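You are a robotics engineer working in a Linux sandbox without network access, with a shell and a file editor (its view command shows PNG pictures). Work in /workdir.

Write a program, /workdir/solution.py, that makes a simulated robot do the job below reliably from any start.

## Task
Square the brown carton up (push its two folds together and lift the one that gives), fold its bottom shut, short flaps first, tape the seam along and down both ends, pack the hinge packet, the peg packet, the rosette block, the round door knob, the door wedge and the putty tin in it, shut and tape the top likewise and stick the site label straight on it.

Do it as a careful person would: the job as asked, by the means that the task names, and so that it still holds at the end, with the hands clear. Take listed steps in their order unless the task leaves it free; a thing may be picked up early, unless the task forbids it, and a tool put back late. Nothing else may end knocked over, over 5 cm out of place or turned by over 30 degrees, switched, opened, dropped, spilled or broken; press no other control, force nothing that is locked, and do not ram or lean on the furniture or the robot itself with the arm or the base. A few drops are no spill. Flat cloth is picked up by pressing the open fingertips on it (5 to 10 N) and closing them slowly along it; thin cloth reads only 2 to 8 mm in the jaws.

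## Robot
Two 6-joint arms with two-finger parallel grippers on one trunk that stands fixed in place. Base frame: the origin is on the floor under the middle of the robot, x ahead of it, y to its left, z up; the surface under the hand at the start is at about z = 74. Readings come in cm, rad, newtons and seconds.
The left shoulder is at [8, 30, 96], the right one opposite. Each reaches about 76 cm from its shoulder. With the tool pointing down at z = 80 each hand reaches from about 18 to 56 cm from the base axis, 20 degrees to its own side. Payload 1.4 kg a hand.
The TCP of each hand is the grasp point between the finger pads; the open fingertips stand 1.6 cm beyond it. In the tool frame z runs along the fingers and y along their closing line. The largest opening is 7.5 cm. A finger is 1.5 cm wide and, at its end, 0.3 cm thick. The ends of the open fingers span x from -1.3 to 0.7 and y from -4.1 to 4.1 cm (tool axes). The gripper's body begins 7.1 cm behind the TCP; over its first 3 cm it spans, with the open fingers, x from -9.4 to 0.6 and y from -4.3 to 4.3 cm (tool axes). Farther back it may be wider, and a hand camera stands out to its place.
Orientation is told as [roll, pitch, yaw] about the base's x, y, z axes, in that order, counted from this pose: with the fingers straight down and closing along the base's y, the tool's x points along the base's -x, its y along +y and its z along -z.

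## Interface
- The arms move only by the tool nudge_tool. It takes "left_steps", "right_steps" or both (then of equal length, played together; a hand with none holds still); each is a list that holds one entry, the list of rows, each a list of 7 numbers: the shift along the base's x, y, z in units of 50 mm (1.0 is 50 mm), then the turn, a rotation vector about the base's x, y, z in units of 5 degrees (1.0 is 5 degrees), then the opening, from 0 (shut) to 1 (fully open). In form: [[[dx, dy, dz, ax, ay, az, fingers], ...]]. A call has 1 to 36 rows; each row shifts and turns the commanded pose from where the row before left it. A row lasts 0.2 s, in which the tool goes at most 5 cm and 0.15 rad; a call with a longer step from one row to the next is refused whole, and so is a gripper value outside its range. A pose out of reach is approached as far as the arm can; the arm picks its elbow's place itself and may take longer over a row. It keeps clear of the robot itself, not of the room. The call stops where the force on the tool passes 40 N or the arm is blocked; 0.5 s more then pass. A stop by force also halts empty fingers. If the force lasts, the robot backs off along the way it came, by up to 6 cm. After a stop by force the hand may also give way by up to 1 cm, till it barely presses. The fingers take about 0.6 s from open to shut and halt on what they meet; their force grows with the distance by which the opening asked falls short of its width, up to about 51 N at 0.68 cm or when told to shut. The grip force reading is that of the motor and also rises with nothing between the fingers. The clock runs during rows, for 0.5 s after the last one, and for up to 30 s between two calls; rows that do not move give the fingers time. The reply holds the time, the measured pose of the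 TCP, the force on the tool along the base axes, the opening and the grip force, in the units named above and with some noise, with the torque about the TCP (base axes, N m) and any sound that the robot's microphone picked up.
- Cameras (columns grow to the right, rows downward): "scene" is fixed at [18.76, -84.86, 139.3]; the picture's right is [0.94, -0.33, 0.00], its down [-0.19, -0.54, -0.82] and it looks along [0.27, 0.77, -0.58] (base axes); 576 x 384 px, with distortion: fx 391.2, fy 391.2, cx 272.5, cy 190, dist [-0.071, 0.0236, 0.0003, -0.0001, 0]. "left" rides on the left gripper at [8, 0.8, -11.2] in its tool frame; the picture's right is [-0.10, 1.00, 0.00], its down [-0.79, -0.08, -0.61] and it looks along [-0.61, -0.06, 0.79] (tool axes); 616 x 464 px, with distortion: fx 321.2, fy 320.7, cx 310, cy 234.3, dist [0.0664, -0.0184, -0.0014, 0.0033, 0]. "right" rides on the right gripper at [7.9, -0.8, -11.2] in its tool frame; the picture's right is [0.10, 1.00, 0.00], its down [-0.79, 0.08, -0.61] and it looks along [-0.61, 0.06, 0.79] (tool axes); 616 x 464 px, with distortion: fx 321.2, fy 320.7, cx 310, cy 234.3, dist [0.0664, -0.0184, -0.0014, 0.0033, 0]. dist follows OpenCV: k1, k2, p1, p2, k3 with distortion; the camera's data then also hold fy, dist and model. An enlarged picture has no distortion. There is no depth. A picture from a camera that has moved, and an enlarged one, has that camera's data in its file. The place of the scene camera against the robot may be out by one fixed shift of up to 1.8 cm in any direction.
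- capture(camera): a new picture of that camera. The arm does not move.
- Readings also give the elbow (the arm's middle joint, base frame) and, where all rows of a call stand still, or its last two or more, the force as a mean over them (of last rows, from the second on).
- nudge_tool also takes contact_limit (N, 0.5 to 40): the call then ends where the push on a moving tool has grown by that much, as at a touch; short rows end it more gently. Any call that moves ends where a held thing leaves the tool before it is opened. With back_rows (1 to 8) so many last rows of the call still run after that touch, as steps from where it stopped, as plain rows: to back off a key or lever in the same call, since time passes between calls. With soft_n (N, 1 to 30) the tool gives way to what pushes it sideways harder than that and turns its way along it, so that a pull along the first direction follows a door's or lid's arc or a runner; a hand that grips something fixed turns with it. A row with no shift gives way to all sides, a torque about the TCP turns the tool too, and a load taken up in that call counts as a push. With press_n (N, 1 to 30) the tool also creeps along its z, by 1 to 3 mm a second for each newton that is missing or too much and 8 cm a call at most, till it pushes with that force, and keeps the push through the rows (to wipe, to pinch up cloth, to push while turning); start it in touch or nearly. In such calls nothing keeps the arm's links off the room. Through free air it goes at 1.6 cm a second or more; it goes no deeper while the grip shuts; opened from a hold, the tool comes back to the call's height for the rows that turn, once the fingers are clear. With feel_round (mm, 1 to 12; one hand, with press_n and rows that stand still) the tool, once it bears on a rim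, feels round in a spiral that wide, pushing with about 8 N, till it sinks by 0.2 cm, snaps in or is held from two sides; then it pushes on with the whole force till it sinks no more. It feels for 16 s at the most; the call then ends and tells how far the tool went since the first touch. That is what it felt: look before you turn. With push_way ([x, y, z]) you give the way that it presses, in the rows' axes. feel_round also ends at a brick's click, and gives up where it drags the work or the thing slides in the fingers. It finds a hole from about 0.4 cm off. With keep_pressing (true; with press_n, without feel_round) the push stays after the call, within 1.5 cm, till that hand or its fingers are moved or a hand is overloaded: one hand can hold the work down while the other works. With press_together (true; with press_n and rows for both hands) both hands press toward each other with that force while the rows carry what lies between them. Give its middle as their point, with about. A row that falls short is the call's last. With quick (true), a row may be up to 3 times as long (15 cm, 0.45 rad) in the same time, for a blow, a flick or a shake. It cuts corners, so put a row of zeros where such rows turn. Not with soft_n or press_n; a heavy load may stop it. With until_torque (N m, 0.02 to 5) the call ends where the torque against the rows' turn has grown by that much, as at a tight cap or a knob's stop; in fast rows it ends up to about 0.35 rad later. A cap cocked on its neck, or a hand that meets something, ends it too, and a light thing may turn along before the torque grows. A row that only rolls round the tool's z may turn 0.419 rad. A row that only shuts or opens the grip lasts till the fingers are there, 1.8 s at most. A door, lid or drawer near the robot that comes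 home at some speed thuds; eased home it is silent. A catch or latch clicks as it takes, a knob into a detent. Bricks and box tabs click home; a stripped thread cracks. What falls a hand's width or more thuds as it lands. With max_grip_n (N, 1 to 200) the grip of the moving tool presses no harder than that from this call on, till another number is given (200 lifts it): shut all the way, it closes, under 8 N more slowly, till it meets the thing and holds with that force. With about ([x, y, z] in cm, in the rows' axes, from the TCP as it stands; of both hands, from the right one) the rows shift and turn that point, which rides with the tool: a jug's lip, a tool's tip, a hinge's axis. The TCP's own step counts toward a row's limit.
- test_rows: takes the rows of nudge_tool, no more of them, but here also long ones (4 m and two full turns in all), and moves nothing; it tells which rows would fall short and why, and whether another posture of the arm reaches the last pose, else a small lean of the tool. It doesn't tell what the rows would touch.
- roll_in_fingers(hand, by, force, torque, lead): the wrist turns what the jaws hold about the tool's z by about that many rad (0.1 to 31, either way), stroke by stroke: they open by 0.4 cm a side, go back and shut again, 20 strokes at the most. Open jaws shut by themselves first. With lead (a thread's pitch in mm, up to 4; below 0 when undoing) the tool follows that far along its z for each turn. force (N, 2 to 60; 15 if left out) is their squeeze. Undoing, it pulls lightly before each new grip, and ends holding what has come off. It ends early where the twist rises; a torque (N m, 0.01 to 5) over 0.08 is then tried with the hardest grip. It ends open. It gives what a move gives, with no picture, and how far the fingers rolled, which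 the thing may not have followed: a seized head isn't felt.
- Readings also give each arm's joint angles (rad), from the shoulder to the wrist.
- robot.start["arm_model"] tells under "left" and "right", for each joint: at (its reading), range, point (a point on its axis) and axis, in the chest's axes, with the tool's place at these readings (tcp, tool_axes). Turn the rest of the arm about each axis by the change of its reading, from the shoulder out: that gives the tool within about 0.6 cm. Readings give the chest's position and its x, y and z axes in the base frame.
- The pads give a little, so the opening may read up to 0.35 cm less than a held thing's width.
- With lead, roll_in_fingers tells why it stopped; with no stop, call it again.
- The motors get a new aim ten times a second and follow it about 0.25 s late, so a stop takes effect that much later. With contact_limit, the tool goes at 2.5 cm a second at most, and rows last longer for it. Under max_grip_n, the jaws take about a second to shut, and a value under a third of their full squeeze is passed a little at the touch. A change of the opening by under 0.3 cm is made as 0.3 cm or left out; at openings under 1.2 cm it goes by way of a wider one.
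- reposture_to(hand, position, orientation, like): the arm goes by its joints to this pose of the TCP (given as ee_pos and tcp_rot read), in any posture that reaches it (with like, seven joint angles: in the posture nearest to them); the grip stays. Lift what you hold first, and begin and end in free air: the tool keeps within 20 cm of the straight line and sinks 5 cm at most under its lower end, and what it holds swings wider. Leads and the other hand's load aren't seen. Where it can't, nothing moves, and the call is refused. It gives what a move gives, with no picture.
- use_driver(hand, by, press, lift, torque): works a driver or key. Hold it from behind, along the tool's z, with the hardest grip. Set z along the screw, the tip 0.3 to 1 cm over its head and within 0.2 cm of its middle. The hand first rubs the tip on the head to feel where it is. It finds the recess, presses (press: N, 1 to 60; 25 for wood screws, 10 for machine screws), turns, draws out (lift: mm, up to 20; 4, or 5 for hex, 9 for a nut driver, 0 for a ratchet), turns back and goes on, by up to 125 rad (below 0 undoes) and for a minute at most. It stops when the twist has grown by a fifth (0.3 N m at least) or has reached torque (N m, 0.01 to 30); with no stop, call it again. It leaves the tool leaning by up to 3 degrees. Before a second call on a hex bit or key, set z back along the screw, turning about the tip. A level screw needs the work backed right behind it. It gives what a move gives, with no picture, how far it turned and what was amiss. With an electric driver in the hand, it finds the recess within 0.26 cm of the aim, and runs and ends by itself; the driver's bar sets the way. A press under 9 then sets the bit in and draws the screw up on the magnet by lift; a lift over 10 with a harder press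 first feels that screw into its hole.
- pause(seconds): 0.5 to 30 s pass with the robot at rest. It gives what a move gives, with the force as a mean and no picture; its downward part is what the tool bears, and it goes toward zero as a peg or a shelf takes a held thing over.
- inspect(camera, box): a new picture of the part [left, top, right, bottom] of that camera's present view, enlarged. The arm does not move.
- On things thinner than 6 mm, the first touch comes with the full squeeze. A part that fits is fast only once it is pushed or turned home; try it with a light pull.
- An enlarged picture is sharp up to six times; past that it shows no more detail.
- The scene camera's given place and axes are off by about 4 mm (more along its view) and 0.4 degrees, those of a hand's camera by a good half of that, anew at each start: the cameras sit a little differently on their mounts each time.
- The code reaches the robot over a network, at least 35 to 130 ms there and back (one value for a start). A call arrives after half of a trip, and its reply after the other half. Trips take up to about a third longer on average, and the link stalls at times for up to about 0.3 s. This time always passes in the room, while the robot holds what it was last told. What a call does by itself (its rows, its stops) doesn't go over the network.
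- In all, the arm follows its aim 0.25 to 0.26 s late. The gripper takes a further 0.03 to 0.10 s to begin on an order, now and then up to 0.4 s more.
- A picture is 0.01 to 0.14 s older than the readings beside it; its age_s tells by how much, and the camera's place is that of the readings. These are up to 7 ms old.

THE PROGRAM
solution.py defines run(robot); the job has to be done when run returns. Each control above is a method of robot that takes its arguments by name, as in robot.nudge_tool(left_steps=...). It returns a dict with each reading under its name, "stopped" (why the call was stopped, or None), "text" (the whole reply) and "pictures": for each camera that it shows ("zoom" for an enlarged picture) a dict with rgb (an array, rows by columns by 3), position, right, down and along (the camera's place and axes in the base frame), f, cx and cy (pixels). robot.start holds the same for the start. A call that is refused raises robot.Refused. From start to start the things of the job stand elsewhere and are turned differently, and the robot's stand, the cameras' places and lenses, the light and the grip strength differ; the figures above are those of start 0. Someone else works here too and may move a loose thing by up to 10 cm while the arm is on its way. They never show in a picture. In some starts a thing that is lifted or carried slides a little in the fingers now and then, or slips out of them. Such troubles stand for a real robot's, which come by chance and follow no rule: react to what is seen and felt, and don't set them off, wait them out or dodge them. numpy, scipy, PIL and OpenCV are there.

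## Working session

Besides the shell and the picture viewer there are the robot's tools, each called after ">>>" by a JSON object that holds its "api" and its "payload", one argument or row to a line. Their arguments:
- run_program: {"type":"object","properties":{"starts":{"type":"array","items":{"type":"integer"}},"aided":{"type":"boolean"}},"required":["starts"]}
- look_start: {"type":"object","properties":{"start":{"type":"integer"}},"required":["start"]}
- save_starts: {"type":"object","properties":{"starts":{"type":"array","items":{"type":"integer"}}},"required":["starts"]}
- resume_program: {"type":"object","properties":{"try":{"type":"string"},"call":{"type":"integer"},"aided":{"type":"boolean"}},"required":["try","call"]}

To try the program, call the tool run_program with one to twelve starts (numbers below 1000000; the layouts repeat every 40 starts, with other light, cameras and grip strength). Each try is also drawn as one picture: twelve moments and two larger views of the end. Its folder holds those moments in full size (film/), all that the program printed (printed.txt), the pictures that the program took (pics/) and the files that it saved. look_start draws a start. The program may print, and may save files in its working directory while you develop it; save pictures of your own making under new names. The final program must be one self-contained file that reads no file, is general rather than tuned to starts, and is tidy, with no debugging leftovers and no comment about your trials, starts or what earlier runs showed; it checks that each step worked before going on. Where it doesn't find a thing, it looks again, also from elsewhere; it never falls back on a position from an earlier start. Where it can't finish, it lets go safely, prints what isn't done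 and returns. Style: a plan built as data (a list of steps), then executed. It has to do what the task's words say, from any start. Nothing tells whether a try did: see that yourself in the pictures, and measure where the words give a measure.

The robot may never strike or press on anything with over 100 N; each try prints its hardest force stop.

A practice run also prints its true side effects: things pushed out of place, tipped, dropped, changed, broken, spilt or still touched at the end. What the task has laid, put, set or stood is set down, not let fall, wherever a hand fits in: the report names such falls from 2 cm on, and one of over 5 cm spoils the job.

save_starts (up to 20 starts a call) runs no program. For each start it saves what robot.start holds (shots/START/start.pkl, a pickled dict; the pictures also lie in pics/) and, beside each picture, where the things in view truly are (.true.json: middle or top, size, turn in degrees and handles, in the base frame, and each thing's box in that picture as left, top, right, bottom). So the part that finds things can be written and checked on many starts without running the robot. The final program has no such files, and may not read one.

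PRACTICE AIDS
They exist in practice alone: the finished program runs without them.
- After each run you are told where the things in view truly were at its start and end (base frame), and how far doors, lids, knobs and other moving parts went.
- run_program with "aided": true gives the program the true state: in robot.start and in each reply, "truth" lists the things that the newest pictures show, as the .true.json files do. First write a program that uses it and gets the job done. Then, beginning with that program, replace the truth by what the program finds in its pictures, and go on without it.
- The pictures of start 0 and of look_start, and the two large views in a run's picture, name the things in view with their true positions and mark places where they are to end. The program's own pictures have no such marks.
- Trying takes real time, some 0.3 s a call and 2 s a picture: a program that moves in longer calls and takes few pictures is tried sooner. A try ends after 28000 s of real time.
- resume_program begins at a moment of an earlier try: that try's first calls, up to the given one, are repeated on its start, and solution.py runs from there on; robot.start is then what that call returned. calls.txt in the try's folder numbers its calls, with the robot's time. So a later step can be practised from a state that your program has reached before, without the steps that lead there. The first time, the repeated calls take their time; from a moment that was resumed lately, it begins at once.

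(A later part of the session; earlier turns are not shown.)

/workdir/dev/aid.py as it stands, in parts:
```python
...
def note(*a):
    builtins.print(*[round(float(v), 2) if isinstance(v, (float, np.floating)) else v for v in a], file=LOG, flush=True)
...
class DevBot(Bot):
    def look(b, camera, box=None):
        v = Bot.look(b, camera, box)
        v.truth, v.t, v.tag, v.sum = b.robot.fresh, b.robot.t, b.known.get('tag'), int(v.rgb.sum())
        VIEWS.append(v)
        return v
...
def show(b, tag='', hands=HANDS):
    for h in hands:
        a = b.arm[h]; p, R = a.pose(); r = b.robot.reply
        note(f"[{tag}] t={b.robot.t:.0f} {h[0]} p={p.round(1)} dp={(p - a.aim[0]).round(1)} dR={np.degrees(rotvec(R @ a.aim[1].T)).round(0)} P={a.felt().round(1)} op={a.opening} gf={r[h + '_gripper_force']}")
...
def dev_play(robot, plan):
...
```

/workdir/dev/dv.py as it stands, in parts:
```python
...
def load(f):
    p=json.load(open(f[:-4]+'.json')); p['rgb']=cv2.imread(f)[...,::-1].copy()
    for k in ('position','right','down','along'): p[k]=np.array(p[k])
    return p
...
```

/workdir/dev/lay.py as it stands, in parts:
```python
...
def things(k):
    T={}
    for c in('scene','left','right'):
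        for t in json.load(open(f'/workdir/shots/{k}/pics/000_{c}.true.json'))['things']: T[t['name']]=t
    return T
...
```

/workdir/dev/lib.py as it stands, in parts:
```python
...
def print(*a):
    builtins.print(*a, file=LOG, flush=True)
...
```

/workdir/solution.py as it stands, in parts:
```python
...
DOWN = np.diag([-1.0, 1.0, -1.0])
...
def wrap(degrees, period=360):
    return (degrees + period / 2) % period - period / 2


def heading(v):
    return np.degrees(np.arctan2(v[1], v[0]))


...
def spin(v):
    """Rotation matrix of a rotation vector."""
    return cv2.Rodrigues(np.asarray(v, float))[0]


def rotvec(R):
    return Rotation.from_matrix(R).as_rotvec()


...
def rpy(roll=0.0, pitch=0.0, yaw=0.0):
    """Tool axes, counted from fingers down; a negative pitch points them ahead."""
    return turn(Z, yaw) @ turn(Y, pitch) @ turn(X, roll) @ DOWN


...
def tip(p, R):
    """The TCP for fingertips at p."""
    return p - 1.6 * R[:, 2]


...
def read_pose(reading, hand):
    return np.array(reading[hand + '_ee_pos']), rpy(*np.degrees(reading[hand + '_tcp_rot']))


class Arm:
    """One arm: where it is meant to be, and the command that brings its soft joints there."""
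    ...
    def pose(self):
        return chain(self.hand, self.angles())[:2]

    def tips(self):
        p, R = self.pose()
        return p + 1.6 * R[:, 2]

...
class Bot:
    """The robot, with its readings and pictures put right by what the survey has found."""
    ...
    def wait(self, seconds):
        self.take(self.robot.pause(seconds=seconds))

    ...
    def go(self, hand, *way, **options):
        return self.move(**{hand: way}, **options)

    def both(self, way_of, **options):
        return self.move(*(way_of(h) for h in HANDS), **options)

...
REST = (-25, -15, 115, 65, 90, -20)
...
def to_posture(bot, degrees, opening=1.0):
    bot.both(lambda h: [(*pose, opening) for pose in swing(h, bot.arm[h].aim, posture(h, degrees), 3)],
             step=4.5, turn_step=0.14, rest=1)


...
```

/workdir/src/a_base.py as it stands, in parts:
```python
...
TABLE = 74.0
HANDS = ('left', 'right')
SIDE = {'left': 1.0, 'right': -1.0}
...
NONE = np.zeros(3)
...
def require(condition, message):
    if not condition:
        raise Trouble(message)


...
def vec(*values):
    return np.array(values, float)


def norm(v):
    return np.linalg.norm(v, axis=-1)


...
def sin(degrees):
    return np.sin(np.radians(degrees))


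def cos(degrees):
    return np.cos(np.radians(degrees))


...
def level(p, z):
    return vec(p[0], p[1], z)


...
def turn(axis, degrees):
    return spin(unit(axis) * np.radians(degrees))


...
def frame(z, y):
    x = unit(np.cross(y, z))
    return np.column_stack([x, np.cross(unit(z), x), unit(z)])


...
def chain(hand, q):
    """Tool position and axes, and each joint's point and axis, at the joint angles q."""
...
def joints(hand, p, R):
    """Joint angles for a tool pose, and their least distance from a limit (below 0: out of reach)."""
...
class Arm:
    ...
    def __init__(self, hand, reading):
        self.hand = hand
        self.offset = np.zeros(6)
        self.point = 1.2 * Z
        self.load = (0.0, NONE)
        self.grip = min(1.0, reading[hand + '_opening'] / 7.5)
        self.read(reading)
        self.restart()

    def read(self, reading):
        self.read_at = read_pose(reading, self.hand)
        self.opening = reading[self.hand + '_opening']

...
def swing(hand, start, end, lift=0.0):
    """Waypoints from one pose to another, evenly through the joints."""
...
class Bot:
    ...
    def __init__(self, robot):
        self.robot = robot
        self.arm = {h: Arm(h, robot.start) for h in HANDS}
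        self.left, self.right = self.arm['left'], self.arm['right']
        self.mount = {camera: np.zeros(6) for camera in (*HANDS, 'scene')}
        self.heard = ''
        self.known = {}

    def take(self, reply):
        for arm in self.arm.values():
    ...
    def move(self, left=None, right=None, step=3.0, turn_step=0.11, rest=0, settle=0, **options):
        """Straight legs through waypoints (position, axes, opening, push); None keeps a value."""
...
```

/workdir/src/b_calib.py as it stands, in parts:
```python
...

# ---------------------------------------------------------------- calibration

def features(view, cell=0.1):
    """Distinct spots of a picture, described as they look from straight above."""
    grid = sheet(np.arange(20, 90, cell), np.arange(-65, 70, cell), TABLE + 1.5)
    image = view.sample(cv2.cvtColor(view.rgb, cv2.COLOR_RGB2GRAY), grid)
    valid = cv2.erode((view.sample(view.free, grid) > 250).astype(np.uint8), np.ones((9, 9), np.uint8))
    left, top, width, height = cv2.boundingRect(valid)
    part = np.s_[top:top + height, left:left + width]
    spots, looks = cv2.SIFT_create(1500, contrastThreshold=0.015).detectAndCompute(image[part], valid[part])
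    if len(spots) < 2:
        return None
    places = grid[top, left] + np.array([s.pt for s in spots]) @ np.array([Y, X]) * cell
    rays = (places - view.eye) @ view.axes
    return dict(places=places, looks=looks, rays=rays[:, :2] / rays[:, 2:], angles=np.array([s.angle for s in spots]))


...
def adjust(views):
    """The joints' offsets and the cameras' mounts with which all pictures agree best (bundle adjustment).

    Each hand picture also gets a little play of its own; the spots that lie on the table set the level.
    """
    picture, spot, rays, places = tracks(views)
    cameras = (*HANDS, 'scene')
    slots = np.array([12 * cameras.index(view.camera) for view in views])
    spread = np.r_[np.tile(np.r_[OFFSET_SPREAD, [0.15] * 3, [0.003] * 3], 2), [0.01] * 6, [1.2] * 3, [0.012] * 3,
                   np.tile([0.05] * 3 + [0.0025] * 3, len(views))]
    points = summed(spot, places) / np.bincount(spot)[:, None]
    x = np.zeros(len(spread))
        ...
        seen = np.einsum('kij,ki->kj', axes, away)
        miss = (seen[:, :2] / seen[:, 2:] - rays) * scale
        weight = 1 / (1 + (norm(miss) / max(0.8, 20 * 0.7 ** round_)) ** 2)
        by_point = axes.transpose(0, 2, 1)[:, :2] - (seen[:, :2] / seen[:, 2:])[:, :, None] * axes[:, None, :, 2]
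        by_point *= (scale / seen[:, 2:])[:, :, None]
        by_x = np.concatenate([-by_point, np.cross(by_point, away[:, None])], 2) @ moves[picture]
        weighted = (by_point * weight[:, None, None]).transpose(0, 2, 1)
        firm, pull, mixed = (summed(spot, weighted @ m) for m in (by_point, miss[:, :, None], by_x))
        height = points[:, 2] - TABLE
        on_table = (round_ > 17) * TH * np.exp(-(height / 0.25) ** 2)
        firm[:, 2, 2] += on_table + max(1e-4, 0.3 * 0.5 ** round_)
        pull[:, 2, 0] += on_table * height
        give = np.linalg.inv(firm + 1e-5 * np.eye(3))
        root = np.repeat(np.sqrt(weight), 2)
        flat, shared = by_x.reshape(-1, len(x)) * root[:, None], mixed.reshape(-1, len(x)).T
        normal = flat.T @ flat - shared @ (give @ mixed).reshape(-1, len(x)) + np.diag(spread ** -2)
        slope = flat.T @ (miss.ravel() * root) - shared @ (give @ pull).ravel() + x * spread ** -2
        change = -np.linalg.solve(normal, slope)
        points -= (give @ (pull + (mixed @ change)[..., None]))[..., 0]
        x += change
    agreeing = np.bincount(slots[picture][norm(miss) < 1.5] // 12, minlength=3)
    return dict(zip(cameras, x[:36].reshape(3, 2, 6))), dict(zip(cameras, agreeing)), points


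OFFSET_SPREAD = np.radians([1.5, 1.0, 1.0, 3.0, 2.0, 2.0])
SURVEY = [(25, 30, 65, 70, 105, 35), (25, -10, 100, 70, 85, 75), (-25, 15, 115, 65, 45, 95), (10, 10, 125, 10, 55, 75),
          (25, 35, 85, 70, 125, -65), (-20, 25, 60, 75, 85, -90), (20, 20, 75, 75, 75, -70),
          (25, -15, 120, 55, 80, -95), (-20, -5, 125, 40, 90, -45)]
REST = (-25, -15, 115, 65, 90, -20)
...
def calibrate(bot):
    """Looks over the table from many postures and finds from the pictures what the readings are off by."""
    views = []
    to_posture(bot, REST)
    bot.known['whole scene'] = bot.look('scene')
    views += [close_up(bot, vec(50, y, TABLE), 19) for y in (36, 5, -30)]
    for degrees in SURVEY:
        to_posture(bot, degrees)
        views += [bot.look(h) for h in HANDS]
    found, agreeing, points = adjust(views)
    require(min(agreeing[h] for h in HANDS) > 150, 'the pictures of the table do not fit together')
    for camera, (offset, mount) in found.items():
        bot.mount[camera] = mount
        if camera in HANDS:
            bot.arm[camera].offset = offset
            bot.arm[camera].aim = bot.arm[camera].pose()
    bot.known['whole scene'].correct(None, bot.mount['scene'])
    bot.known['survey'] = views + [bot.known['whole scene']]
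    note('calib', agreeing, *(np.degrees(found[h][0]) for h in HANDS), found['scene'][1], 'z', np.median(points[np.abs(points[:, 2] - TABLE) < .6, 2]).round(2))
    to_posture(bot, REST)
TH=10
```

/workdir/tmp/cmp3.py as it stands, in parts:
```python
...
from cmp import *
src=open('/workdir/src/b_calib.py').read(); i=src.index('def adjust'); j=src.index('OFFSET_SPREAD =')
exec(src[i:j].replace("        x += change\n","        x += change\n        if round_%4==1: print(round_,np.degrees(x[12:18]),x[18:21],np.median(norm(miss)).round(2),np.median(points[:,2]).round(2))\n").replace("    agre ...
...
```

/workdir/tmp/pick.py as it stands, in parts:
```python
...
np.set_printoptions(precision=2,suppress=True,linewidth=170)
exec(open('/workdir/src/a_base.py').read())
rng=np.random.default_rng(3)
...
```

```bash
cd /workdir; python3 - <<'E'
import re
s=open('src/b_calib.py').read()
s=s.replace("""        height = points[:, 2] - TABLE
        on_table = (round_ > 17) * TH * np.exp(-(height / 0.25) ** 2)
        firm[:, 2, 2] += on_table + max(1e-4, 0.3 * 0.5 ** round_)
        pull[:, 2, 0] += on_table * height
""","""        firm[:, 2, 2] += max(1e-4, 0.3 * 0.5 ** round_)
""").replace("TH=10\n","")
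s=s.replace("Each hand picture also gets a little play of its own; the spots that lie on the table set the level.","Each hand picture also gets a little play of its own, for the backlash of the joints.")
s=s.replace("dict(zip(cameras, agreeing)), points","dict(zip(cameras, agreeing))").replace("found, agreeing, points = adjust","found, agreeing = adjust")
s=re.sub(r"    note\('calib'.*\n","",s)
s=s.replace("OFFSET_SPREAD = np.radians([1.5, 1.0, 1.0, 3.0, 2.0, 2.0])\nSURVEY","SURVEY").replace("def features(view","OFFSET_SPREAD = np.radians([1.5, 1.0, 1.0, 3.0, 2.0, 2.0])\n\n\ndef features(view")
s=s.replace("# ---------------------------------------------------------------- calibration\n","# ---------------------------------------------------------------- calibration\n")
open('src/b_calib.py','w').write(s)
s=open('src/a_base.py').read()
s=s.replace("        self.load = (0.0, NONE)\n","        self.load = (0.0, NONE)\n        self.held = np.zeros((0, 4))\n")
s=s.replace("        self.known = {}\n","        self.known = {}\n        self.things = {}\n")
open('src/a_base.py','w').write(s)
E
cat > src/c_room.py <<'E'


# ---------------------------------------------------------------- the things and the room between them

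LONG, SHORT, WALL, FLAP, CARD = 12.0, 8.5, 5.05, 8.4, 0.35
ITEMS = {'hinge packet': (8.0, 4.8, 2.8), 'peg packet': (7.5, 4.5, 3.4), 'rosette block': (5.6, 5.6, 2.4),
         'round door knob': (4.8, 4.8, 3.9), 'door wedge': (8.4, 3.6, 3.0), 'putty tin': (5.4, 5.4, 3.4)}
SIZES = {**ITEMS, 'gun': (30.7, 12.5, 5.8), 'feeder': (15.2, 12.0, 7.5)}


class Thing:
    """An upright block of the given size, by default standing on the table."""

    def __init__(self, size, place, yaw=0.0, foot=TABLE):
        self.size, self.yaw = np.array(size, float), yaw
        self.centre = level(place, foot + size[2] / 2)

    @property
    def axes(self):
        return turn(Z, self.yaw)

    def block(self):
        return self

    def distance(self, points):
        beyond = np.abs((points - self.centre) @ self.axes) - self.size / 2
        return norm(np.maximum(beyond, 0)) + np.minimum(beyond.max(-1), 0)


class Carton:
    """The carton as twelve panels. Its own x runs along the short walls, y along the long ones, z to the upper end.

    A pitch of -90 lays that end toward the robot; a skew of -90 folds the walls flat.
    Flap angles (0 open, 90 shut) are those of the left, right, near and far flap.
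    """

    def __init__(self, place, yaw, pitch=0.0, skew=0.0, upper=(0, 0, 0, 0), lower=(0, 0, 0, 0)):
        self.place, self.yaw, self.pitch, self.skew = level(place, TABLE), yaw, pitch, skew
        self.upper, self.lower = np.array(upper, float), np.array(lower, float)

    def but(self, **changes):
        return Carton(**{**vars(self), **changes})

    @property
    def axes(self):
        return turn(Z, self.yaw) @ turn(Y, self.pitch)

    @property
    def centre(self):
        return self.place + Z * (CARD / 2 - (self.own_panels() @ self.axes[2]).min())

    def own_panels(self):
        short = vec(cos(self.skew), sin(self.skew), 0)
        walls = [(s * LONG * Y, short, SHORT, s * np.cross(short, Z), WALL - 0.2) for s in (1, -1)]
        walls += [(s * SHORT * short, Y, LONG, -s * X, WALL + 0.15) for s in (-1, 1)]
        panels = [[mid + along * half * i + Z * hinge * j for i, j in ((-1, -1), (1, -1), (1, 1), (-1, 1))]
                  for mid, along, half, _, hinge in walls]
        for end, angles in ((Z, self.upper), (-Z, self.lower)):
            for (mid, along, half, inward, hinge), angle in zip(walls, angles):
                flap = FLAP * (end * cos(angle) + inward * sin(angle))
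                panels.append([mid + end * hinge + along * (half - 0.3) * i + flap * j
                               for i, j in ((-1, 0), (1, 0), (1, 1), (-1, 1))])
        return np.array(panels)

    def panels(self):
        return self.centre + self.own_panels() @ self.axes.T

    def block(self):
        corners = (self.panels().reshape(-1, 3) - self.place) @ turn(Z, self.yaw)
        low, high = corners.min(0) - CARD / 2, corners.max(0) + CARD / 2
        return Thing(high - low, self.place + turn(Z, self.yaw) @ (low + high) / 2, self.yaw)


PLATFORM = Thing((30, 90, 8), (-1, 0), foot=81)
FINGER = np.array([(0.4, -1.3), (-0.4, -1.3), (0.3, 0), (-1.5, 0), (0.1, 1.3), (-2.6, 1.3), (-0.2, 2.6), (-3.9, 2.6),
                   (-0.4, 4.2), (-3, 4.2), (-5.7, 4.2), (-8.3, 5.2)])
PALM = np.array([(x, y, -7, 1.8) for x in (-1, -4.4, -7.8) for y in (-2.7, 0, 2.7)]
                + [(-4.4, 0, z, 3.1) for z in (-10.5, -13.5, -16.6)]
                + [(8, 0, -11.2, 1.8), (5, 0, -11, 0.8), (2, 0, -11, 0.8)])


def line(a, b, count):
    return np.linspace(a, b, count)


def balls(points, radius):
    return np.column_stack([points, np.broadcast_to(radius, len(points))])


def moved(spheres, p, R):
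    return balls(p + spheres[:, :3] @ R.T, spheres[:, 3])


def body(hand, q, opening):
    """Spheres (centre and radius) that fill an arm with its hand."""
    p, R, points, axes = chain(hand, q)
    radius = 0.3 + 0.15 * (FINGER[:, 1] + 1.3)
    fingers = [np.column_stack([FINGER[:, 0], s * (opening / 2 + radius - 0.15), -FINGER[:, 1], radius]) for s in (1, -1)]
    motor = SIDE[hand] * axes[4] * 7.2
    return np.vstack([moved(np.vstack([*fingers, PALM]), p, R), balls(line(points[4], points[4] + motor, 3), 3.1),
                      balls(line(points[3], points[3] + motor, 2), 3.3), balls(line(points[3], points[2], 7), 4.3),
                      balls(line(points[2], points[1], 6), 5.0)])


def gap(a, b):
    return (cdist(a[:, :3], b[:, :3]) - a[:, 3:] - b[:, 3]).min()


def room(spheres, blocks):
    return min((block.distance(spheres[:, :3]) - spheres[:, 3]).min() for block in blocks)


def blocks_of(bot, *but):
    return [thing.block() for name, thing in bot.things.items() if name not in but]


def clearance(bot, hand, pose, opening, blocks):
    """How far the arm and what it holds keep from the blocks, the table and the platform; below 0 out of reach."""
    q, margin = joints(hand, *pose)
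    if margin < 0:
        return 30 * margin - 5
    spheres = body(hand, q, opening)
    plain = room(spheres[:-3], [PLATFORM])
    spheres = np.vstack([spheres, moved(bot.arm[hand].held, *pose)])
    return min(plain, room(spheres, blocks or [PLATFORM]), (spheres[:, 2] - spheres[:, 3]).min() - TABLE + 1.5)


def route(bot, hand, end, opening):
    """A way through the joints to a pose, lifted as far as the things in between ask for."""
    start, blocks = bot.arm[hand].aim, blocks_of(bot)
    width = 7.5 * max(opening, bot.arm[hand].grip)
    enough = min(2.5, *(clearance(bot, hand, pose, width, blocks) - 0.3 for pose in (start, end)))
    tried = []
    for height in (0, 86, 92, 98, 104, 110):
        rise, fall = ([(q, R) for q in line(p, level(p, max(p[2], height)), int(max(height - p[2], 0) / 3) + 1)]
                      for p, R in (start, end))
        rise, fall = ([part[0]] + [pose for pose in part[1:] if joints(hand, *pose)[1] > 0] for part in (rise, fall))
        way = rise[1:] + swing(hand, rise[-1], fall[-1]) + fall[-2::-1]
        tried.append((min(clearance(bot, hand, pose, width, blocks) for pose in way), -height, way))
        if tried[-1][0] >= enough:
            break
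    free, _, way = max(tried, key=lambda t: t[:2])
    require(free > min(enough, 0) - 1.5, f'no free way for the {hand} hand')
    return [(*pose, opening) for pose in way]


def travel(bot, **goals):
    """Takes hands through free air to (position, axes, opening); one after the other where they would meet."""
    ways = {h: route(bot, h, goal[:2], goal[2]) for h, goal in goals.items()}

    def least_gap(stages):
        at = {h: bot.arm[h].aim for h in HANDS}
        gaps = []
        for stage in stages:
            for k in range(max(map(len, stage.values()))):
                at.update({h: way[min(k, len(way) - 1)][:2] for h, way in stage.items()})
                gaps.append(gap(*(body(h, joints(h, *at[h])[0], 7.5) for h in HANDS)))
        return min(min(gaps), 3.0)

    singly = [{h: way} for h, way in ways.items()]
    for stage in max(([ways], singly, singly[::-1]), key=least_gap):
        bot.move(**stage, step=4.5, turn_step=0.14)


def eyeing(target, bearing, slope, distance):
    """The tool pose whose camera sees a point beside the fingers, looking along a bearing and down a slope."""
    out = -turn(Z, bearing) @ X
    R = end_on(out, 90 - slope - 16)
    return target + distance * (out * cos(slope) + Z * sin(slope)) - R @ vec(8, 0, -11.2), R


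def end_on(out, lean):
    """Tool axes for a hand that leans toward `out` and closes across it, with its camera on that side."""
    return frame(-Z * cos(lean) - out * sin(lean), np.cross(out, Z))


def against(edge, way, R, depth):
    """The TCP at which shut fingers, pushing along `way` with their tips `depth` below a level edge, touch it."""
    h = np.linspace(-1.6, 4.6, 63)
    back = np.interp(h, [-1.6, 0, 2.5, 3.8, 4.6], [-0.6, -2, -4.5, -6.5, -9.4])
    rims = np.vstack([np.column_stack([x, s * (0.79 + 0.305 * h), -h]) for x in (back, 0.59 - 0.07 * h) for s in (1, -1)])
    rims = rims @ R.T
    height, along = rims[:, 2].min() + depth, np.cross(Z, way)
    return edge - Z * height - way * (rims[rims[:, 2] <= height] @ way).max() - along * (1.2 * R[:, 2] @ along)
E
python3 - <<'E'
import sys; sys.path.insert(0,'/workdir/dev')
from off import *
c=Carton((43.5,-4.5),0,-90,-88); P=c.panels(); print(P.mean(1), c.centre, vars(c.block()))
c=Carton((43.5,-4.5),0); print(c.centre, c.but(upper=[90]*4).block().size, c.but(lower=[90]*4).centre,c.but(lower=[90]*4,upper=[90]*4).block().size)
for h in HANDS:
  for m in (39,44):
   for z in (80,88,92):
    for b,sl,d in((55,42,42),(60,45,42),(50,45,45),(65,40,45),(45,50,42)):
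      p,R=eyeing(vec(m,0,z),-SIDE[h]*b,sl,d); q,mg=joints(h,p,R)
      if h=='left': print(m,z,b,sl,d,p,np.degrees(q).round(),round(mg,2))
E
```

```text
[[ 43.5    7.5   74.47]
 [ 43.5  -16.5   74.47]
 [ 43.5    3.99  74.17]
 [ 43.5  -12.99  74.77]
 [ 34.45   7.5   74.47]
 [ 34.45 -16.5   74.47]
 [ 34.1    3.99  74.17]
 [ 34.1  -12.99  74.77]
 [ 52.55   7.5   74.47]
 [ 52.55 -16.5   74.47]
 [ 52.9    3.99  74.17]
 [ 52.9  -12.99  74.77]] [43.5  -4.5  74.47] {'size': array([27.55, 41.34,  0.94]), 'yaw': 0, 'centre': array([43.5 , -4.5 , 74.47])}
[43.5  -4.5  87.78] [17.35 24.35 19.15] [43.5  -4.5  79.38] [17.35 24.35 10.75]
39 80 55 42 42 [ 28.39  15.15 102.84] [ 29. -18. 111.  58.  76. -23.] 0.53
39 80 60 45 42 [ 30.36  14.96 103.78] [ 27. -10. 102.  63.  75. -29.] 0.43
39 80 50 45 45 [ 26.53  14.86 105.9 ] [ 34. -18. 103.  67.  82. -14.] 0.37
39 80 65 40 45 [ 29.88  19.56 104.11] [ 14. -16. 106.  67.  64. -46.] 0.37
39 80 45 50 42 [ 28.3  10.7 105.2] [40. -6. 94. 68. 88. -4.] 0.35
39 88 55 42 42 [ 28.39  15.15 110.84] [ 29. -12.  88.  75.  76. -23.] 0.22
39 88 60 45 42 [ 30.36  14.96 111.78] [ 27.  -4.  77.  82.  75. -29.] 0.1
39 88 50 45 45 [ 26.53  14.86 113.9 ] [ 34.  -9.  76.  85.  82. -14.] 0.05
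39 88 65 40 45 [ 29.88  19.56 112.11] [ 14.  -9.  82.  85.  64. -46.] 0.05
39 88 45 50 42 [ 28.3  10.7 113.2] [40.  3. 66. 88. 88. -4.] 0.0
39 92 55 42 42 [ 28.39  15.15 114.84] [ 29.  -7.  73.  85.  76. -23.] 0.05
39 92 60 45 42 [ 30.36  14.96 115.78] [ 27.   2.  60.  93.  75. -29.] -0.09
39 92 50 45 45 [ 26.53  14.86 117.9 ] [ 34.  -2.  58.  96.  82. -14.] -0.15
39 92 65 40 45 [ 29.88  19.56 116.11] [ 14.  -3.  65.  95.  64. -46.] -0.13
39 92 45 50 42 [ 28.3  10.7 117.2] [ 40.  11.  43. 101.  88.  -4.] -0.24
44 80 55 42 42 [ 33.39  15.15 102.84] [ 24.  -8. 104.  57.  74. -27.] 0.54
44 80 60 45 42 [ 35.36  14.96 103.78] [ 23.  -0.  93.  63.  73. -34.] 0.42
44 80 50 45 45 [ 31.53  14.86 105.9 ] [ 28.  -8.  96.  65.  79. -20.] 0.39
44 80 65 40 45 [ 34.88  19.56 104.11] [ 11.  -5.  98.  66.  63. -48.] 0.38
44 80 45 50 42 [ 33.3  10.7 105.2] [ 34.   3.  86.  68.  86. -10.] 0.35
44 88 55 42 42 [ 33.39  15.15 110.84] [ 24.  -3.  80.  75.  74. -27.] 0.22
44 88 60 45 42 [ 35.36  14.96 111.78] [ 23.   6.  66.  83.  73. -34.] 0.07
44 88 50 45 45 [ 31.53  14.86 113.9 ] [ 28.  -0.  68.  85.  79. -20.] 0.05
44 88 65 40 45 [ 34.88  19.56 112.11] [ 11.   1.  72.  85.  63. -48.] 0.05
44 88 45 50 42 [ 33.3  10.7 113.2] [ 34.  12.  55.  90.  86. -10.] -0.03
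44 92 55 42 42 [ 33.39  15.15 114.84] [ 24.   3.  63.  86.  74. -27.] 0.03
44 92 60 45 42 [ 35.36  14.96 115.78] [ 23.  14.  45.  97.  73. -34.] -0.16
44 92 50 45 45 [ 31.53  14.86 117.9 ] [ 28.   8.  46.  98.  79. -20.] -0.18
44 92 65 40 45 [ 34.88  19.56 116.11] [ 11.   8.  53.  97.  63. -48.] -0.16
44 92 45 50 42 [ 33.3  10.7 117.2] [ 34.  30.  14. 113.  86. -10.] -0.44
```

```bash
cd /workdir; cat > src/e_carton.py <<'E'


# ---------------------------------------------------------------- making up the carton

def reach(hand, poses):
    return min(joints(hand, *pose[:2])[1] for pose in poses)


def first_in_reach(hand, options, poses_of):
    """The first option whose poses are well within reach, or else the best one."""
    return max(options, key=lambda option: min(0.15, reach(hand, poses_of(option))))


def square_up(bot):
    """Pushes the two folds together, lifts the one that gives and bends the walls past square, so that they stay."""
    flat = bot.things['carton']
    right = -flat.axes[:, 1]
    hinge = flat.place + (LONG - SHORT) * right
    first = max(0.0, (hinge[1] + 2) / -right[1])
    second = max(0.0, (hinge[1] + 14) / -right[1]) - first

    def edge(angle):
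        return hinge + (2 * SHORT * cos(angle) - 0.5) * right + (2 * SHORT * sin(angle) + 0.7) * Z

    def prong(angle, R, up=0.0):
        return tip(edge(angle) + (up - 2.5) * Z - right * 2.5 / np.tan(np.radians(max(angle, 60))) + 2.5 * R[:, 1], R)

    stop, fold = hinge - (2 * LONG + 0.8) * right, hinge + (2 * SHORT + 1.1) * right
    RL = first_in_reach('left', [rpy(-25, pitch, flat.yaw) for pitch in (0, -10, -20, -30)],
                        lambda R: [(tip(stop + shift * right + 6 * Z, R), R) for shift in (0, first + second)])
    RR = first_in_reach('right', [rpy(-5, pitch, flat.yaw) for pitch in range(-20, -50, -5)],
                        lambda R: [(tip(fold + 6 * Z, R), R), (edge(88) + (first + 1.5) * right, R)])
    RF = first_in_reach('right', [rpy(30, pitch, flat.yaw) for pitch in range(-18, -50, -6)],
                        lambda R: [(prong(90, R) + first * right, R), (prong(139, R) + (first + second) * right, R)])
    travel(bot, left=(tip(stop + 6 * Z, RL), RL, 0), right=(tip(fold + 7 * Z, RR), RR, 0))
    bot.move([(tip(stop + 1.2 * Z, RL),)], [(tip(fold + 1.2 * Z, RR),)], step=1.5, settle=1)
    bot.move([(tip(stop - 0.4 * Z, RL),)], [(tip(fold - 0.4 * Z, RR),)], step=0.4, rest=1)
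    note('touch', bot.left.tips() - stop, bot.right.tips() - fold)
    fold = level(fold, bot.right.tips()[2] + 0.3)
    bot.go('right', (tip(fold, RR),), (tip(fold - 2.5 * right, RR),), (None, None, None, -4 * right), step=0.5)
    note('fold', bot.right.tips() - fold)
    fold = fold + right * ((bot.right.tips() - fold) @ right)
    hinge = level(fold - 2 * SHORT * right, TABLE)
    bot.go('right', (tip(fold, RR), None, None, -9 * right), (tip(fold + 1.8 * Z, RR),), step=0.5)
    bot.move([(None, None, None, 22 * right)], [(None, None, None, -28 * right)])
    spy(bot, 'pop')

    def lift(angle, depth, push, shift=0.0):
        return against(edge(angle), -right, RR, depth) + shift * right, None, None, -push * right

    bot.move([(None, None, None, push * right) for push in (12, 6, 3)],
             [lift(12, 0.7, 14), lift(25, 1.2, 7), lift(40, 2, 4)], step=1.5)
    stages = ((60, 0.4), (75, 0.75), (88, 1.0))
    bot.move([(tip(stop + 0.9 * Z, RL),)] + [(tip(stop + 0.9 * Z + first * share * right, RL),) for _, share in stages],
             [()] + [lift(angle, 2.5, 2.5, first * share) for angle, share in stages], step=1.5)
    hinge, stop = hinge + first * right, stop + first * right + 0.9 * Z
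    spy(bot, '88')
    let_down = lift(22, 2.5, 0, 2)[0]
    bot.go('right', *[lift(angle, 2.5, 0) for angle in (70, 50, 35, 22)], (let_down,), step=2)
    spy(bot, '22')
    bot.go('right', (let_down + 5 * Z,), (prong(22, RF, 4) + 3.2 * right, RF, 5 / 7.5), (prong(22, RF) + 3.2 * right,), step=2)
    bot.go('right', *[(prong(angle, RF), None, None, -2.5 * right - 2 * Z * (angle > 50)) for angle in (22, 40, 60, 75, 90)],
           step=1.5)
    spy(bot, '90')
    hinge, stop = hinge + second * right, stop + second * right
    bot.move([(tip(stop, RL), None, None, 2 * right)], [(prong(90, RF),)], step=1.5)
    bot.go('right', (prong(97, RF), None, None, -1.5 * right - 6 * Z), step=1)
    spy(bot, 'press')
    bot.go('left', (tip(stop + Z - 4 * right, RL), None, None, NONE), (tip(stop + 10 * Z - 9 * right, RL),),
           (tip(stop + 22 * Z - 14 * right - 8 * X, RL),))
    bot.go('right', *[(prong(angle, RF), None, None, -right - 6 * Z) for angle in (110, 122, 135, 139)], step=1.5, rest=1)
    spy(bot, '139')
    bot.go('right', *[(prong(angle, RF, 0.3), None, None, NONE) for angle in (125, 110, 95, 80)], step=1)
    bot.go('right', (prong(72, RF, 1),), (prong(72, RF, 6) + 3 * right,), step=2)
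    bot.things['carton'] = flat.but(place=hinge - (LONG - 1.5) * right, skew=-10)
    require(find_carton(bot, 'skew').skew > -30, 'the carton has not stayed open')


def stand_up(bot):
    """Takes the lying carton by the flap of its roof and stands it on the far end, at the work place."""
    box = bot.things['carton']
    up, along, toward = box.axes.T
    depth = WALL + 0.35 if box.lower[0] > 45 else WALL + FLAP + 0.15

    def tool(angle, yaw):
        F = turn(Z, yaw) @ turn(Y, angle)
        return frame(F @ vec(cos(50), -sin(50), 0), F @ Z)

    start = box.centre + (SHORT + 0.1) * (up * cos(box.skew) + along * sin(box.skew)) + 4 * along + 10.9 * toward
    end = bot.known['work place'] + vec(SHORT + 0.1, 4, 0)

    def stage(angle, lift=0.0):
        share = (angle - 20) / 70
        height = TABLE + (10.9 + depth) * sin(angle) + 15.5 * cos(angle) + lift
        return level((start - toward) * (1 - share) + end * share, height), tool(angle, box.yaw * (1 - share))

    R = tool(20, box.yaw)
    travel(bot, left=(start - 7 * R[:, 2] + 3 * Z, R, 0.7))
    bot.go('left', (start - 5 * R[:, 2],), (start,), step=2.5)
    rise = (10.9 + depth) * 0.225
    bot.go('left', (start + 0.45 * rise * Z, None, 0.45), (start + 0.73 * rise * Z, None, 0.2),
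           (start + rise * Z - toward, None, 0), step=1, rest=2)
    spy(bot, 'pinch')
    require(bot.left.opening > 0.1, 'the flap of the roof is not in the fingers')
    bot.go('left', stage(30), stage(45), stage(60), stage(75), stage(86, 1), step=2)
    bot.go('left', stage(90, -0.3), step=1, settle=1)
    spy(bot, 'down')
    bot.go('left', (None, None, 0.8), rest=3)
    p, R = bot.left.aim
    bot.go('left', (p + vec(-0.7, 2, 5), turn(Y, -20) @ R), (p + vec(-10, 16, 7), turn(Y, -25) @ R), step=1.5)
    bot.things['carton'] = box.but(place=bot.known['work place'], yaw=0.0, pitch=0.0)
    find_carton(bot, 'skew')


def true_up(bot):
    """Pinches both short flaps and racks the walls past square and back."""
    box, place = bot.things['carton'], bot.known['work place']
    height = box.centre[2] + 10.6

    def grip(hand, place, yaw, skew, up=0.0):
        return level(place + turn(Z, yaw) @ Y * LONG * SIDE[hand], height + up), rpy(0, -33, yaw + skew)

    travel(bot, **{h: (*grip(h, box.place, box.yaw, box.skew, 6), 1) for h in HANDS})
    bot.both(lambda h: [grip(h, box.place, box.yaw, box.skew)], step=2.5)
    bot.both(lambda h: [(None, None, 0)], rest=2)
    require(min(arm.opening for arm in bot.arm.values()) > 0.1, 'a short flap is not in the fingers')
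    bot.both(lambda h: [grip(h, place, -15, 45)])
    spy(bot, 'racked')
    bot.both(lambda h: [grip(h, place, 3, 0)], settle=1)
    bot.both(lambda h: [(None, None, 0.6)], rest=2)
    bot.both(lambda h: [grip(h, place, 3, 0, 6)])
    bot.things['carton'] = box.but(place=place, yaw=3.0, skew=0.0)
    require(abs(find_carton(bot, 'skew').skew) < 9, 'the carton is not square')


def fold_short_flaps(bot, depth, hold):
    """Folds both short flaps at once, far enough past shut that they spring back to lie level."""
    box = bot.things['carton']

    def stage(hand, angle, push=0.0, away=0.0):
        out = box.axes[:, 1] * SIDE[hand]
        R = end_on(out, np.interp(angle, [0, 90, 130, 160], [50, 45, 35, 12]))
        face = out * cos(angle) + Z * sin(angle)
        p = box.centre + out * (LONG + 0.15 + away) + Z * (WALL - 0.2) + 6.2 * (Z * cos(angle) - out * sin(angle))
        return tip(p, R), R, 1, -push * face

    travel(bot, **{h: stage(h, 0, away=3)[:3] for h in HANDS})
    bot.both(lambda h: [stage(h, angle, 5.5 * min(1, angle / 45)) for angle in np.linspace(10, depth, 10)], step=1.5)
    bot.wait(hold)
    spy(bot, 'over')
    bot.both(lambda h: [stage(h, angle) for angle in (130, 110, 90, 70, 45)], step=1.5)
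    bot.things['carton'] = box.but(upper=(88, 88, 0, 0))
    require(min(find_carton(bot, 'skew', 'short flaps').upper[:2]) > 80, 'the short flaps have sprung back')


def fold_long_flaps(bot):
    """Bends both long flaps by their ends; then the left hand straddles the seam and holds both shut."""
    box = bot.things['carton']
    goal = box.but(place=bot.known['work place'] - 4 * Y, yaw=12.0, skew=0.0, upper=[90] * 4)

    def stage(hand, angle, roll, opening, end=8.5, radius=6.0, lean=None, push=0.0, pull=0.0, share=1.0):
        F = turn(Z, box.yaw + (goal.yaw - box.yaw) * share)
        out, side = F @ Y * SIDE[hand], -F @ X * SIDE[hand]
        face, Q = side * cos(angle) + Z * sin(angle), turn(np.cross(side, Z), roll)
        R = Q @ end_on(out, lean or {'left': 72, 'right': 60}[hand])
        p = box.centre + (goal.place - box.place) * share + Z * (WALL + 0.15) + side * SHORT + out * end
        p = p + radius * (Z * cos(angle) - side * sin(angle)) + 0.18 * face
        return tip(p - Q @ side * opening / 2 * (lean == 40), R), R, opening / 7.5, -push * face - pull * out

    def straddle(angle, roll, opening, push=0.0, radius=6.3):
        return stage('left', angle, roll, opening, radius=radius, lean=40, push=push)

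    travel(bot, **{h: stage(h, 0, 0, 6, end=10, radius=11, lean=60, share=0)[:3] for h in HANDS})
    bot.both(lambda h: [stage(h, 0, 0, 6, share=0)], settle=1)
    bot.both(lambda h: [(None, None, 0)], rest=3)
    spy(bot, 'pinch')
    require(min(arm.opening for arm in bot.arm.values()) > 0.1, 'a long flap is not in the fingers')
    bot.both(lambda h: [stage(h, angle, angle, 0, push=4 * (angle > 0), pull=-3 * cos(angle) * (angle > 0), share=share)
                        for angle, share in ((0, 0.4), (12, 0.4), (24, 0.5), (36, 0.7), (48, 0.9), (58, 1), (64, 1))], step=1.5)
    spy(bot, '64')
    bot.move([stage('left', angle, angle, 0, push=push) for angle, push in ((52, 2), (40, 1), (30, 0))],
             [stage('right', 62, 62, 0, push=2)], step=1.5)
    bot.go('left', (None, None, 0.45), stage('left', 28, 28, 3.4, end=10, radius=10.5), step=2.5)
    bot.go('left', straddle(12, -5, 7.5, radius=9.8), straddle(14, -10, 7.5, radius=6.5))
    spy(bot, 'hook')
    bot.move([straddle(28, -10, 7.5, 1), straddle(40, -10, 7.5, 3), straddle(52, -8, 7.5, 5), straddle(62, 0, 6.3, 6),
              (*straddle(64, 0, 6.2)[:3], -12 * Z)], [()] * 4 + [(None, None, None, NONE)], step=1.5)
    spy(bot, '62')
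    bot.go('right', (None, None, 0.18), stage('right', 62, 62, 1.35, end=13, radius=7),
           stage('right', 50, 35, 1.35, end=14, radius=9, lean=50), step=2)
    spy(bot, 'out')
    bot.go('left', *[(*straddle(angle, 0, 2 * (SHORT + 0.1 - 6.3 * sin(angle)))[:3], -push * Z)
                     for angle, push in ((72, 14), (81, 15), (90, 19))], step=1)
    bot.things['carton'] = goal
    require(min(find_carton(bot, 'skew', 'long flaps', hands=['right']).upper[2:]) > 83, 'the long flaps are not shut')
E
cat > src/d_see.py <<'E'


# ---------------------------------------------------------------- seeing

def watch_carton(bot, hands):
    box = bot.things['carton']
    target = level(box.place, min(box.centre[2], 85))
    travel(bot, **{h: (*eyeing(target, -55 * SIDE[h], 38, 47), 1) for h in hands})
    return [bot.look(h) for h in HANDS] + [close_up(bot, box.centre, 20)]
E
cat > dev/truth.py <<'E'


# ================================================================ DEV: truth stand-ins
EDGES = dict(zip(range(20), [25,36,35,23,23.5,24,28.5,18,31,35,25,29,21,24,23.5,24,29,21,21,23]))
def true_carton(T, like):
    """Carton from the truth, labelled like the expected one."""
    T = {tuple(n.split()[2:]): t for n, t in T.items() if n.startswith('brown carton') and 'inside' not in n}
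    sk = [t['now'] if 'back' not in n else 180 - t['now'] for n, t in T.items() if n[-1:] == ('wall',)]
    skew = (np.mean(sk) if sk else like.skew + 90) - 90
    names = ('left', 'right', 'front', 'back')
    ang = lambda end: [T[(w, end, 'flap')]['now'] if (w, end, 'flap') in T else np.nan for w in names]
    c = Carton((0, 0), 0, 0, skew, np.nan_to_num(ang('bottom')), np.nan_to_num(ang('top')))
    own = c.own_panels().mean(1)
    keys = [('left', 'wall'), ('right', 'wall'), (), ('back', 'wall')] + [(w, e, 'flap') for e in ('bottom', 'top') for w in names]
    use = [i for i, k in enumerate(keys) if k in T]
    if len(use) < 3: return None
    A, B = own[use], np.array([T[keys[i]]['centre'] for i in use])
    C = Rotation.align_vectors(B - B.mean(0), A - A.mean(0))[0].as_matrix(); m = B.mean(0) - C @ A.mean(0)
    best = None
    for F, order in ((np.eye(3), [0, 1, 2, 3]), (np.diag([-1., -1, 1]), [1, 0, 3, 2]), (np.diag([-1., 1, -1]), [0, 1, 3, 2]), (np.diag([1., -1, -1]), [1, 0, 2, 3])):
        fit = np.trace(like.axes.T @ C @ F)
        if best is None or fit > best[0]: best = (fit, F, order)
    _, F, order = best; C = C @ F; flip = F[2, 2] < 0
    up, lo = [np.array(ang(e))[order] for e in (('top', 'bottom') if flip else ('bottom', 'top'))]
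    out = Carton(m, heading(C[:, 1]) - 90, like.pitch, -skew if flip else skew, np.where(np.isnan(up), like.upper, up), np.where(np.isnan(lo), like.lower, lo))
    out.yaw = wrap(out.yaw)
    return out, m[2] - out.centre[2], np.degrees(norm(rotvec(out.axes.T @ C)))
def tell(c, dz=0, tilt=0):
    return f'xy={c.place[:2].round(1)} yaw={c.yaw:.0f} skew={c.skew:.0f} up={c.upper.round().astype(int)} lo={c.lower.round().astype(int)}' + (f' DZ={dz:.1f} TILT={tilt:.0f}' if abs(dz) > .3 or tilt > 2.5 else '')
def spy(bot, tag, hands=()):
    if DRY: return
    r = true_carton(bot.robot.truth, bot.things['carton']) if bot.robot.truth else None
    note(f'   <{tag}> t={bot.robot.t:.0f}', tell(*r) if r else '', 'op', bot.left.opening, bot.right.opening)
    if hands: show(bot, tag, hands)
def find_carton(bot, *free, hands=HANDS):
    views = watch_carton(bot, hands)
    if not DRY:
        for v in views: v.expect, v.free_names = vars(bot.things['carton']).copy(), free
        c, dz, tilt = true_carton(bot.robot.truth, bot.things['carton'])
        note('   seen', tell(c, dz, tilt)); require(tilt < 12, 'carton tipped')
        bot.things['carton'] = c
    return bot.things['carton']
ALIAS = {'gun': 'blue tape gun', 'feeder': 'label feeder'}
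def true_thing(bot, name):
    t = bot.robot.truth[ALIAS.get(name, name)]
    p = vec(*t['centre'])
    if name == 'feeder':
        yaw = t['yaw'] + 90
        return Thing(SIZES[name], p - 1.6 * turn(Z, yaw) @ X, yaw)
    return Thing(SIZES[name], p, t['yaw'], t['foot_top_z'][0])
def take_stock(bot):
    T = bot.robot.truth; c = T['brown carton']
    bot.things['carton'] = Carton(vec(*c['centre']) + 8.5 * turn(Z, c['yaw']) @ X, c['yaw'] + 90, -90, -88)
    for n in SIZES:
        if ALIAS.get(n, n) in T: bot.things[n] = true_thing(bot, n)
        else: note('no truth for', n)
    import json
    k = min(range(20), key=lambda k: sum(norm(vec(*t['centre']) - vec(*T[t['name']]['centre'])) for t in json.load(open(f'/workdir/shots/{k}/pics/000_scene.true.json'))['things'] if t['name'] in T and t['name'] in (*ITEMS, 'site label', 'brown carton')))
    bot.known['front edge'], bot.known['right edge'] = EDGES[k], -58
    bot.known['work place'] = vec(max(39, min(44, EDGES[k] + 9)), 0, TABLE)
    note('layout', k, bot.known['work place'])
E
cat > dev/dry.py <<'E'
"""dry run: python3 dev/dry.py exp.py layouts... -> reach margins and gaps per step"""
import sys,glob,pickle,json,os,numpy as np
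os.makedirs('/workdir/tmp/dry',exist_ok=True); exp=os.path.abspath(sys.argv[1]); os.chdir('/workdir/tmp/dry')
W=[]
def DRY(b,hand,p,R=None,opening=None):
    if hand is None:
        if W:
            m=min(W,key=lambda w:w[0]); g=min(W,key=lambda w:w[1]); c=min(W,key=lambda w:w[2][0]); out=[]
            if m[0]<.04: out.append(f'margin {m[0]:.2f} {m[3][0]} {m[4].round()} q={np.degrees(m[5]).round()} L{m[6]}')
            if g[1]<0.5: out.append(f'arms {g[1]:.1f} L{g[6]}')
            if c[2][0]<0.7: out.append(f'{c[2][1]} {c[2][0]:.1f} {c[3][0]} {c[4].round()} L{c[6]}')
            if out: print(f'  {K} {p}:',' | '.join(out))
        W.clear(); return
    q,mg=joints(hand,p,R); B=body(hand,q,7.5*opening); AT[hand]=B; o='left' if hand=='right' else 'right'
    H=np.vstack([B,moved(b.arm[hand].held,p,R)]); f=sys._getframe()
    while f.f_code.co_name in('DRY','solve','move','go','both'): f=f.f_back
    cl=[(room(B[:-3],[PLATFORM]),'platform')]+[(room(H,[t.block()]),n) for n,t in b.things.items() if n!='carton' and not (n==b.known.get('target'))]
    W.append((mg,gap(B,AT[o]) if o in AT else 9,min(cl),hand,p,q,f'{f.f_code.co_name}:{f.f_lineno}'))
AT={}
exec(''.join(open(f).read() for f in sorted(glob.glob('/workdir/src/*.py'))+['/workdir/dev/aid.py','/workdir/dev/truth.py',exp]))
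class Fake:
    Refused=Exception
    def __init__(s,k):
        s.start=pickle.load(open(f'/workdir/shots/{k}/start.pkl','rb')); s.r={k:v for k,v in s.start.items() if k!='pictures'}; s.r.update(text='',stopped=None); T={}
        for c in('scene','left','right'):
            for t in json.load(open(f'/workdir/shots/{k}/pics/000_{c}.true.json'))['things']: T[t['name']]=t
        for d in sorted(glob.glob(f'/workdir/runs/*_start{k}/views.pkl'))[:1]:
            for v in pickle.load(open(d,'rb'))['views'][:22]: T.update({n:t for n,t in v['truth'].items() if n not in T})
        if 'label feeder' not in T:
            l=T['site label']; T['label feeder']=dict(l,name='label feeder',centre=vec(*l['centre'])+2.6*turn(Z,l['yaw']+90)@X)
        if 'blue tape gun' not in T: T['blue tape gun']=dict(name='blue tape gun',centre=[T['brown carton']['centre'][0]+3,T['brown carton']['centre'][1]-39,76.9],yaw=0,foot_top_z=[74])
        s.start['truth']=list(T.values()); s.pose={h:read_pose(s.r,h) for h in HANDS}
    def nudge_tool(s,**k):
        for h in HANDS:
            for row in k.get(h+'_steps',[[]])[0]:
                p,R=s.pose[h]; s.pose[h]=(p+5*vec(*row[:3]),spin(np.radians(5*vec(*row[3:6])))@R); s.r[h+'_opening']=max(row[6]*7.5,.27)
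            s.r[h+'_ee_pos']=s.pose[h][0]; s.r[h+'_tcp_rot']=Rotation.from_matrix(s.pose[h][1]@DOWN).as_euler('xyz')
        s.r['t']+=.5+.2*max(len(k.get(h+'_steps',[[]])[0]) for h in HANDS); return dict(s.r)
    def pause(s,seconds): s.r['t']+=seconds; return dict(s.r)
def calibrate(b): to_posture(b,REST)
def close_up(*a): pass
DevBot.look=lambda *a,**k:None
Arm.pose=lambda s:getattr(s,'aim',None) or chain(s.hand,s.angles())[:2]
Bot.settle=lambda *a:None
for K in (map(int,sys.argv[2:]) if sys.argv[2:] else range(20)):
    AT.clear(); W.clear(); f=Fake(K); run(f)
print('t',round(f.r['t']))
E
cat > dev/b.sh <<'E'
#!/bin/bash
cd /workdir; cat src/*.py dev/aid.py dev/truth.py "$@" > solution.py; python3 -m py_compile solution.py
E
cat > dev/x2.py <<'E'
def nogun(b): b.things.pop('gun')
def run(robot): dev_play(robot, [(calibrate,), (take_stock,), (nogun,), (square_up,), (stand_up,), (true_up,), (fold_short_flaps, 163, 3), (fold_long_flaps,)])
E
time python3 dev/dry.py dev/x2.py
```

```text
  1 fold_long_flaps: margin -0.21 r [ 54. -10. 100.] q=[  9.  64.  14.  99.  30. -86.] Lfold_long_flaps:885
  2 square_up: hinge packet -1.5 l [53. 32. 75.] Lsquare_up:744
  2 fold_long_flaps: margin -0.21 r [ 54. -10. 100.] q=[  9.  64.  14.  99.  30. -86.] Lfold_long_flaps:885
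  3 stand_up: margin -0.04 l [28.  7. 94.] q=[ 46. -17. 177. -57.  75. -78.] Lstand_up:806
  4 calibrate: margin 0.03 l [ 21.  50. 104.] q=[-46.   1.  90.  86.  91. -45.] Lto_posture:483
  5 square_up: margin 0.03 r [48.  4. 85.] q=[ 41.  70.  23.  74. 106.  36.] Lsquare_up:758 | door wedge 0.4 l [46. 41. 75.] Lsquare_up:744
  6 square_up: hinge packet 0.2 l [42. 29. 75.] Lsquare_up:744
  7 square_up: putty tin 0.1 l [38. 37. 75.] Lsquare_up:744
  7 stand_up: margin -0.03 l [24.  5. 94.] q=[ 72. -16. 176. -56. 110. -70.] Lstand_up:806
  8 square_up: margin -0.00 r [ 51. -18.  97.] q=[  5.  54.  31.  88.  56. -21.] Lsquare_up:781 | round door knob 0.3 l [36. 19. 75.] Lsquare_up:744
  9 fold_long_flaps: margin -0.21 r [ 54. -10. 100.] q=[  9.  64.  14.  99.  30. -86.] Lfold_long_flaps:885Traceback (most recent call last):
  File "/workdir/dev/dry.py", line 46, in <module>
    AT.clear(); W.clear(); f=Fake(K); run(f)
                             ~~~~^^^
  File "/workdir/dev/dry.py", line 30, in __init__
    l=T['site label']; T['label feeder']=dict(l,name='label feeder',centre=vec(*l['centre'])+2.6*turn(Z,l['yaw']+90)@X)
      ~^^^^^^^^^^^^^^
KeyError: 'site label'

real	0m10.630s
user	0m10.620s
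sys	0m0.071s
```

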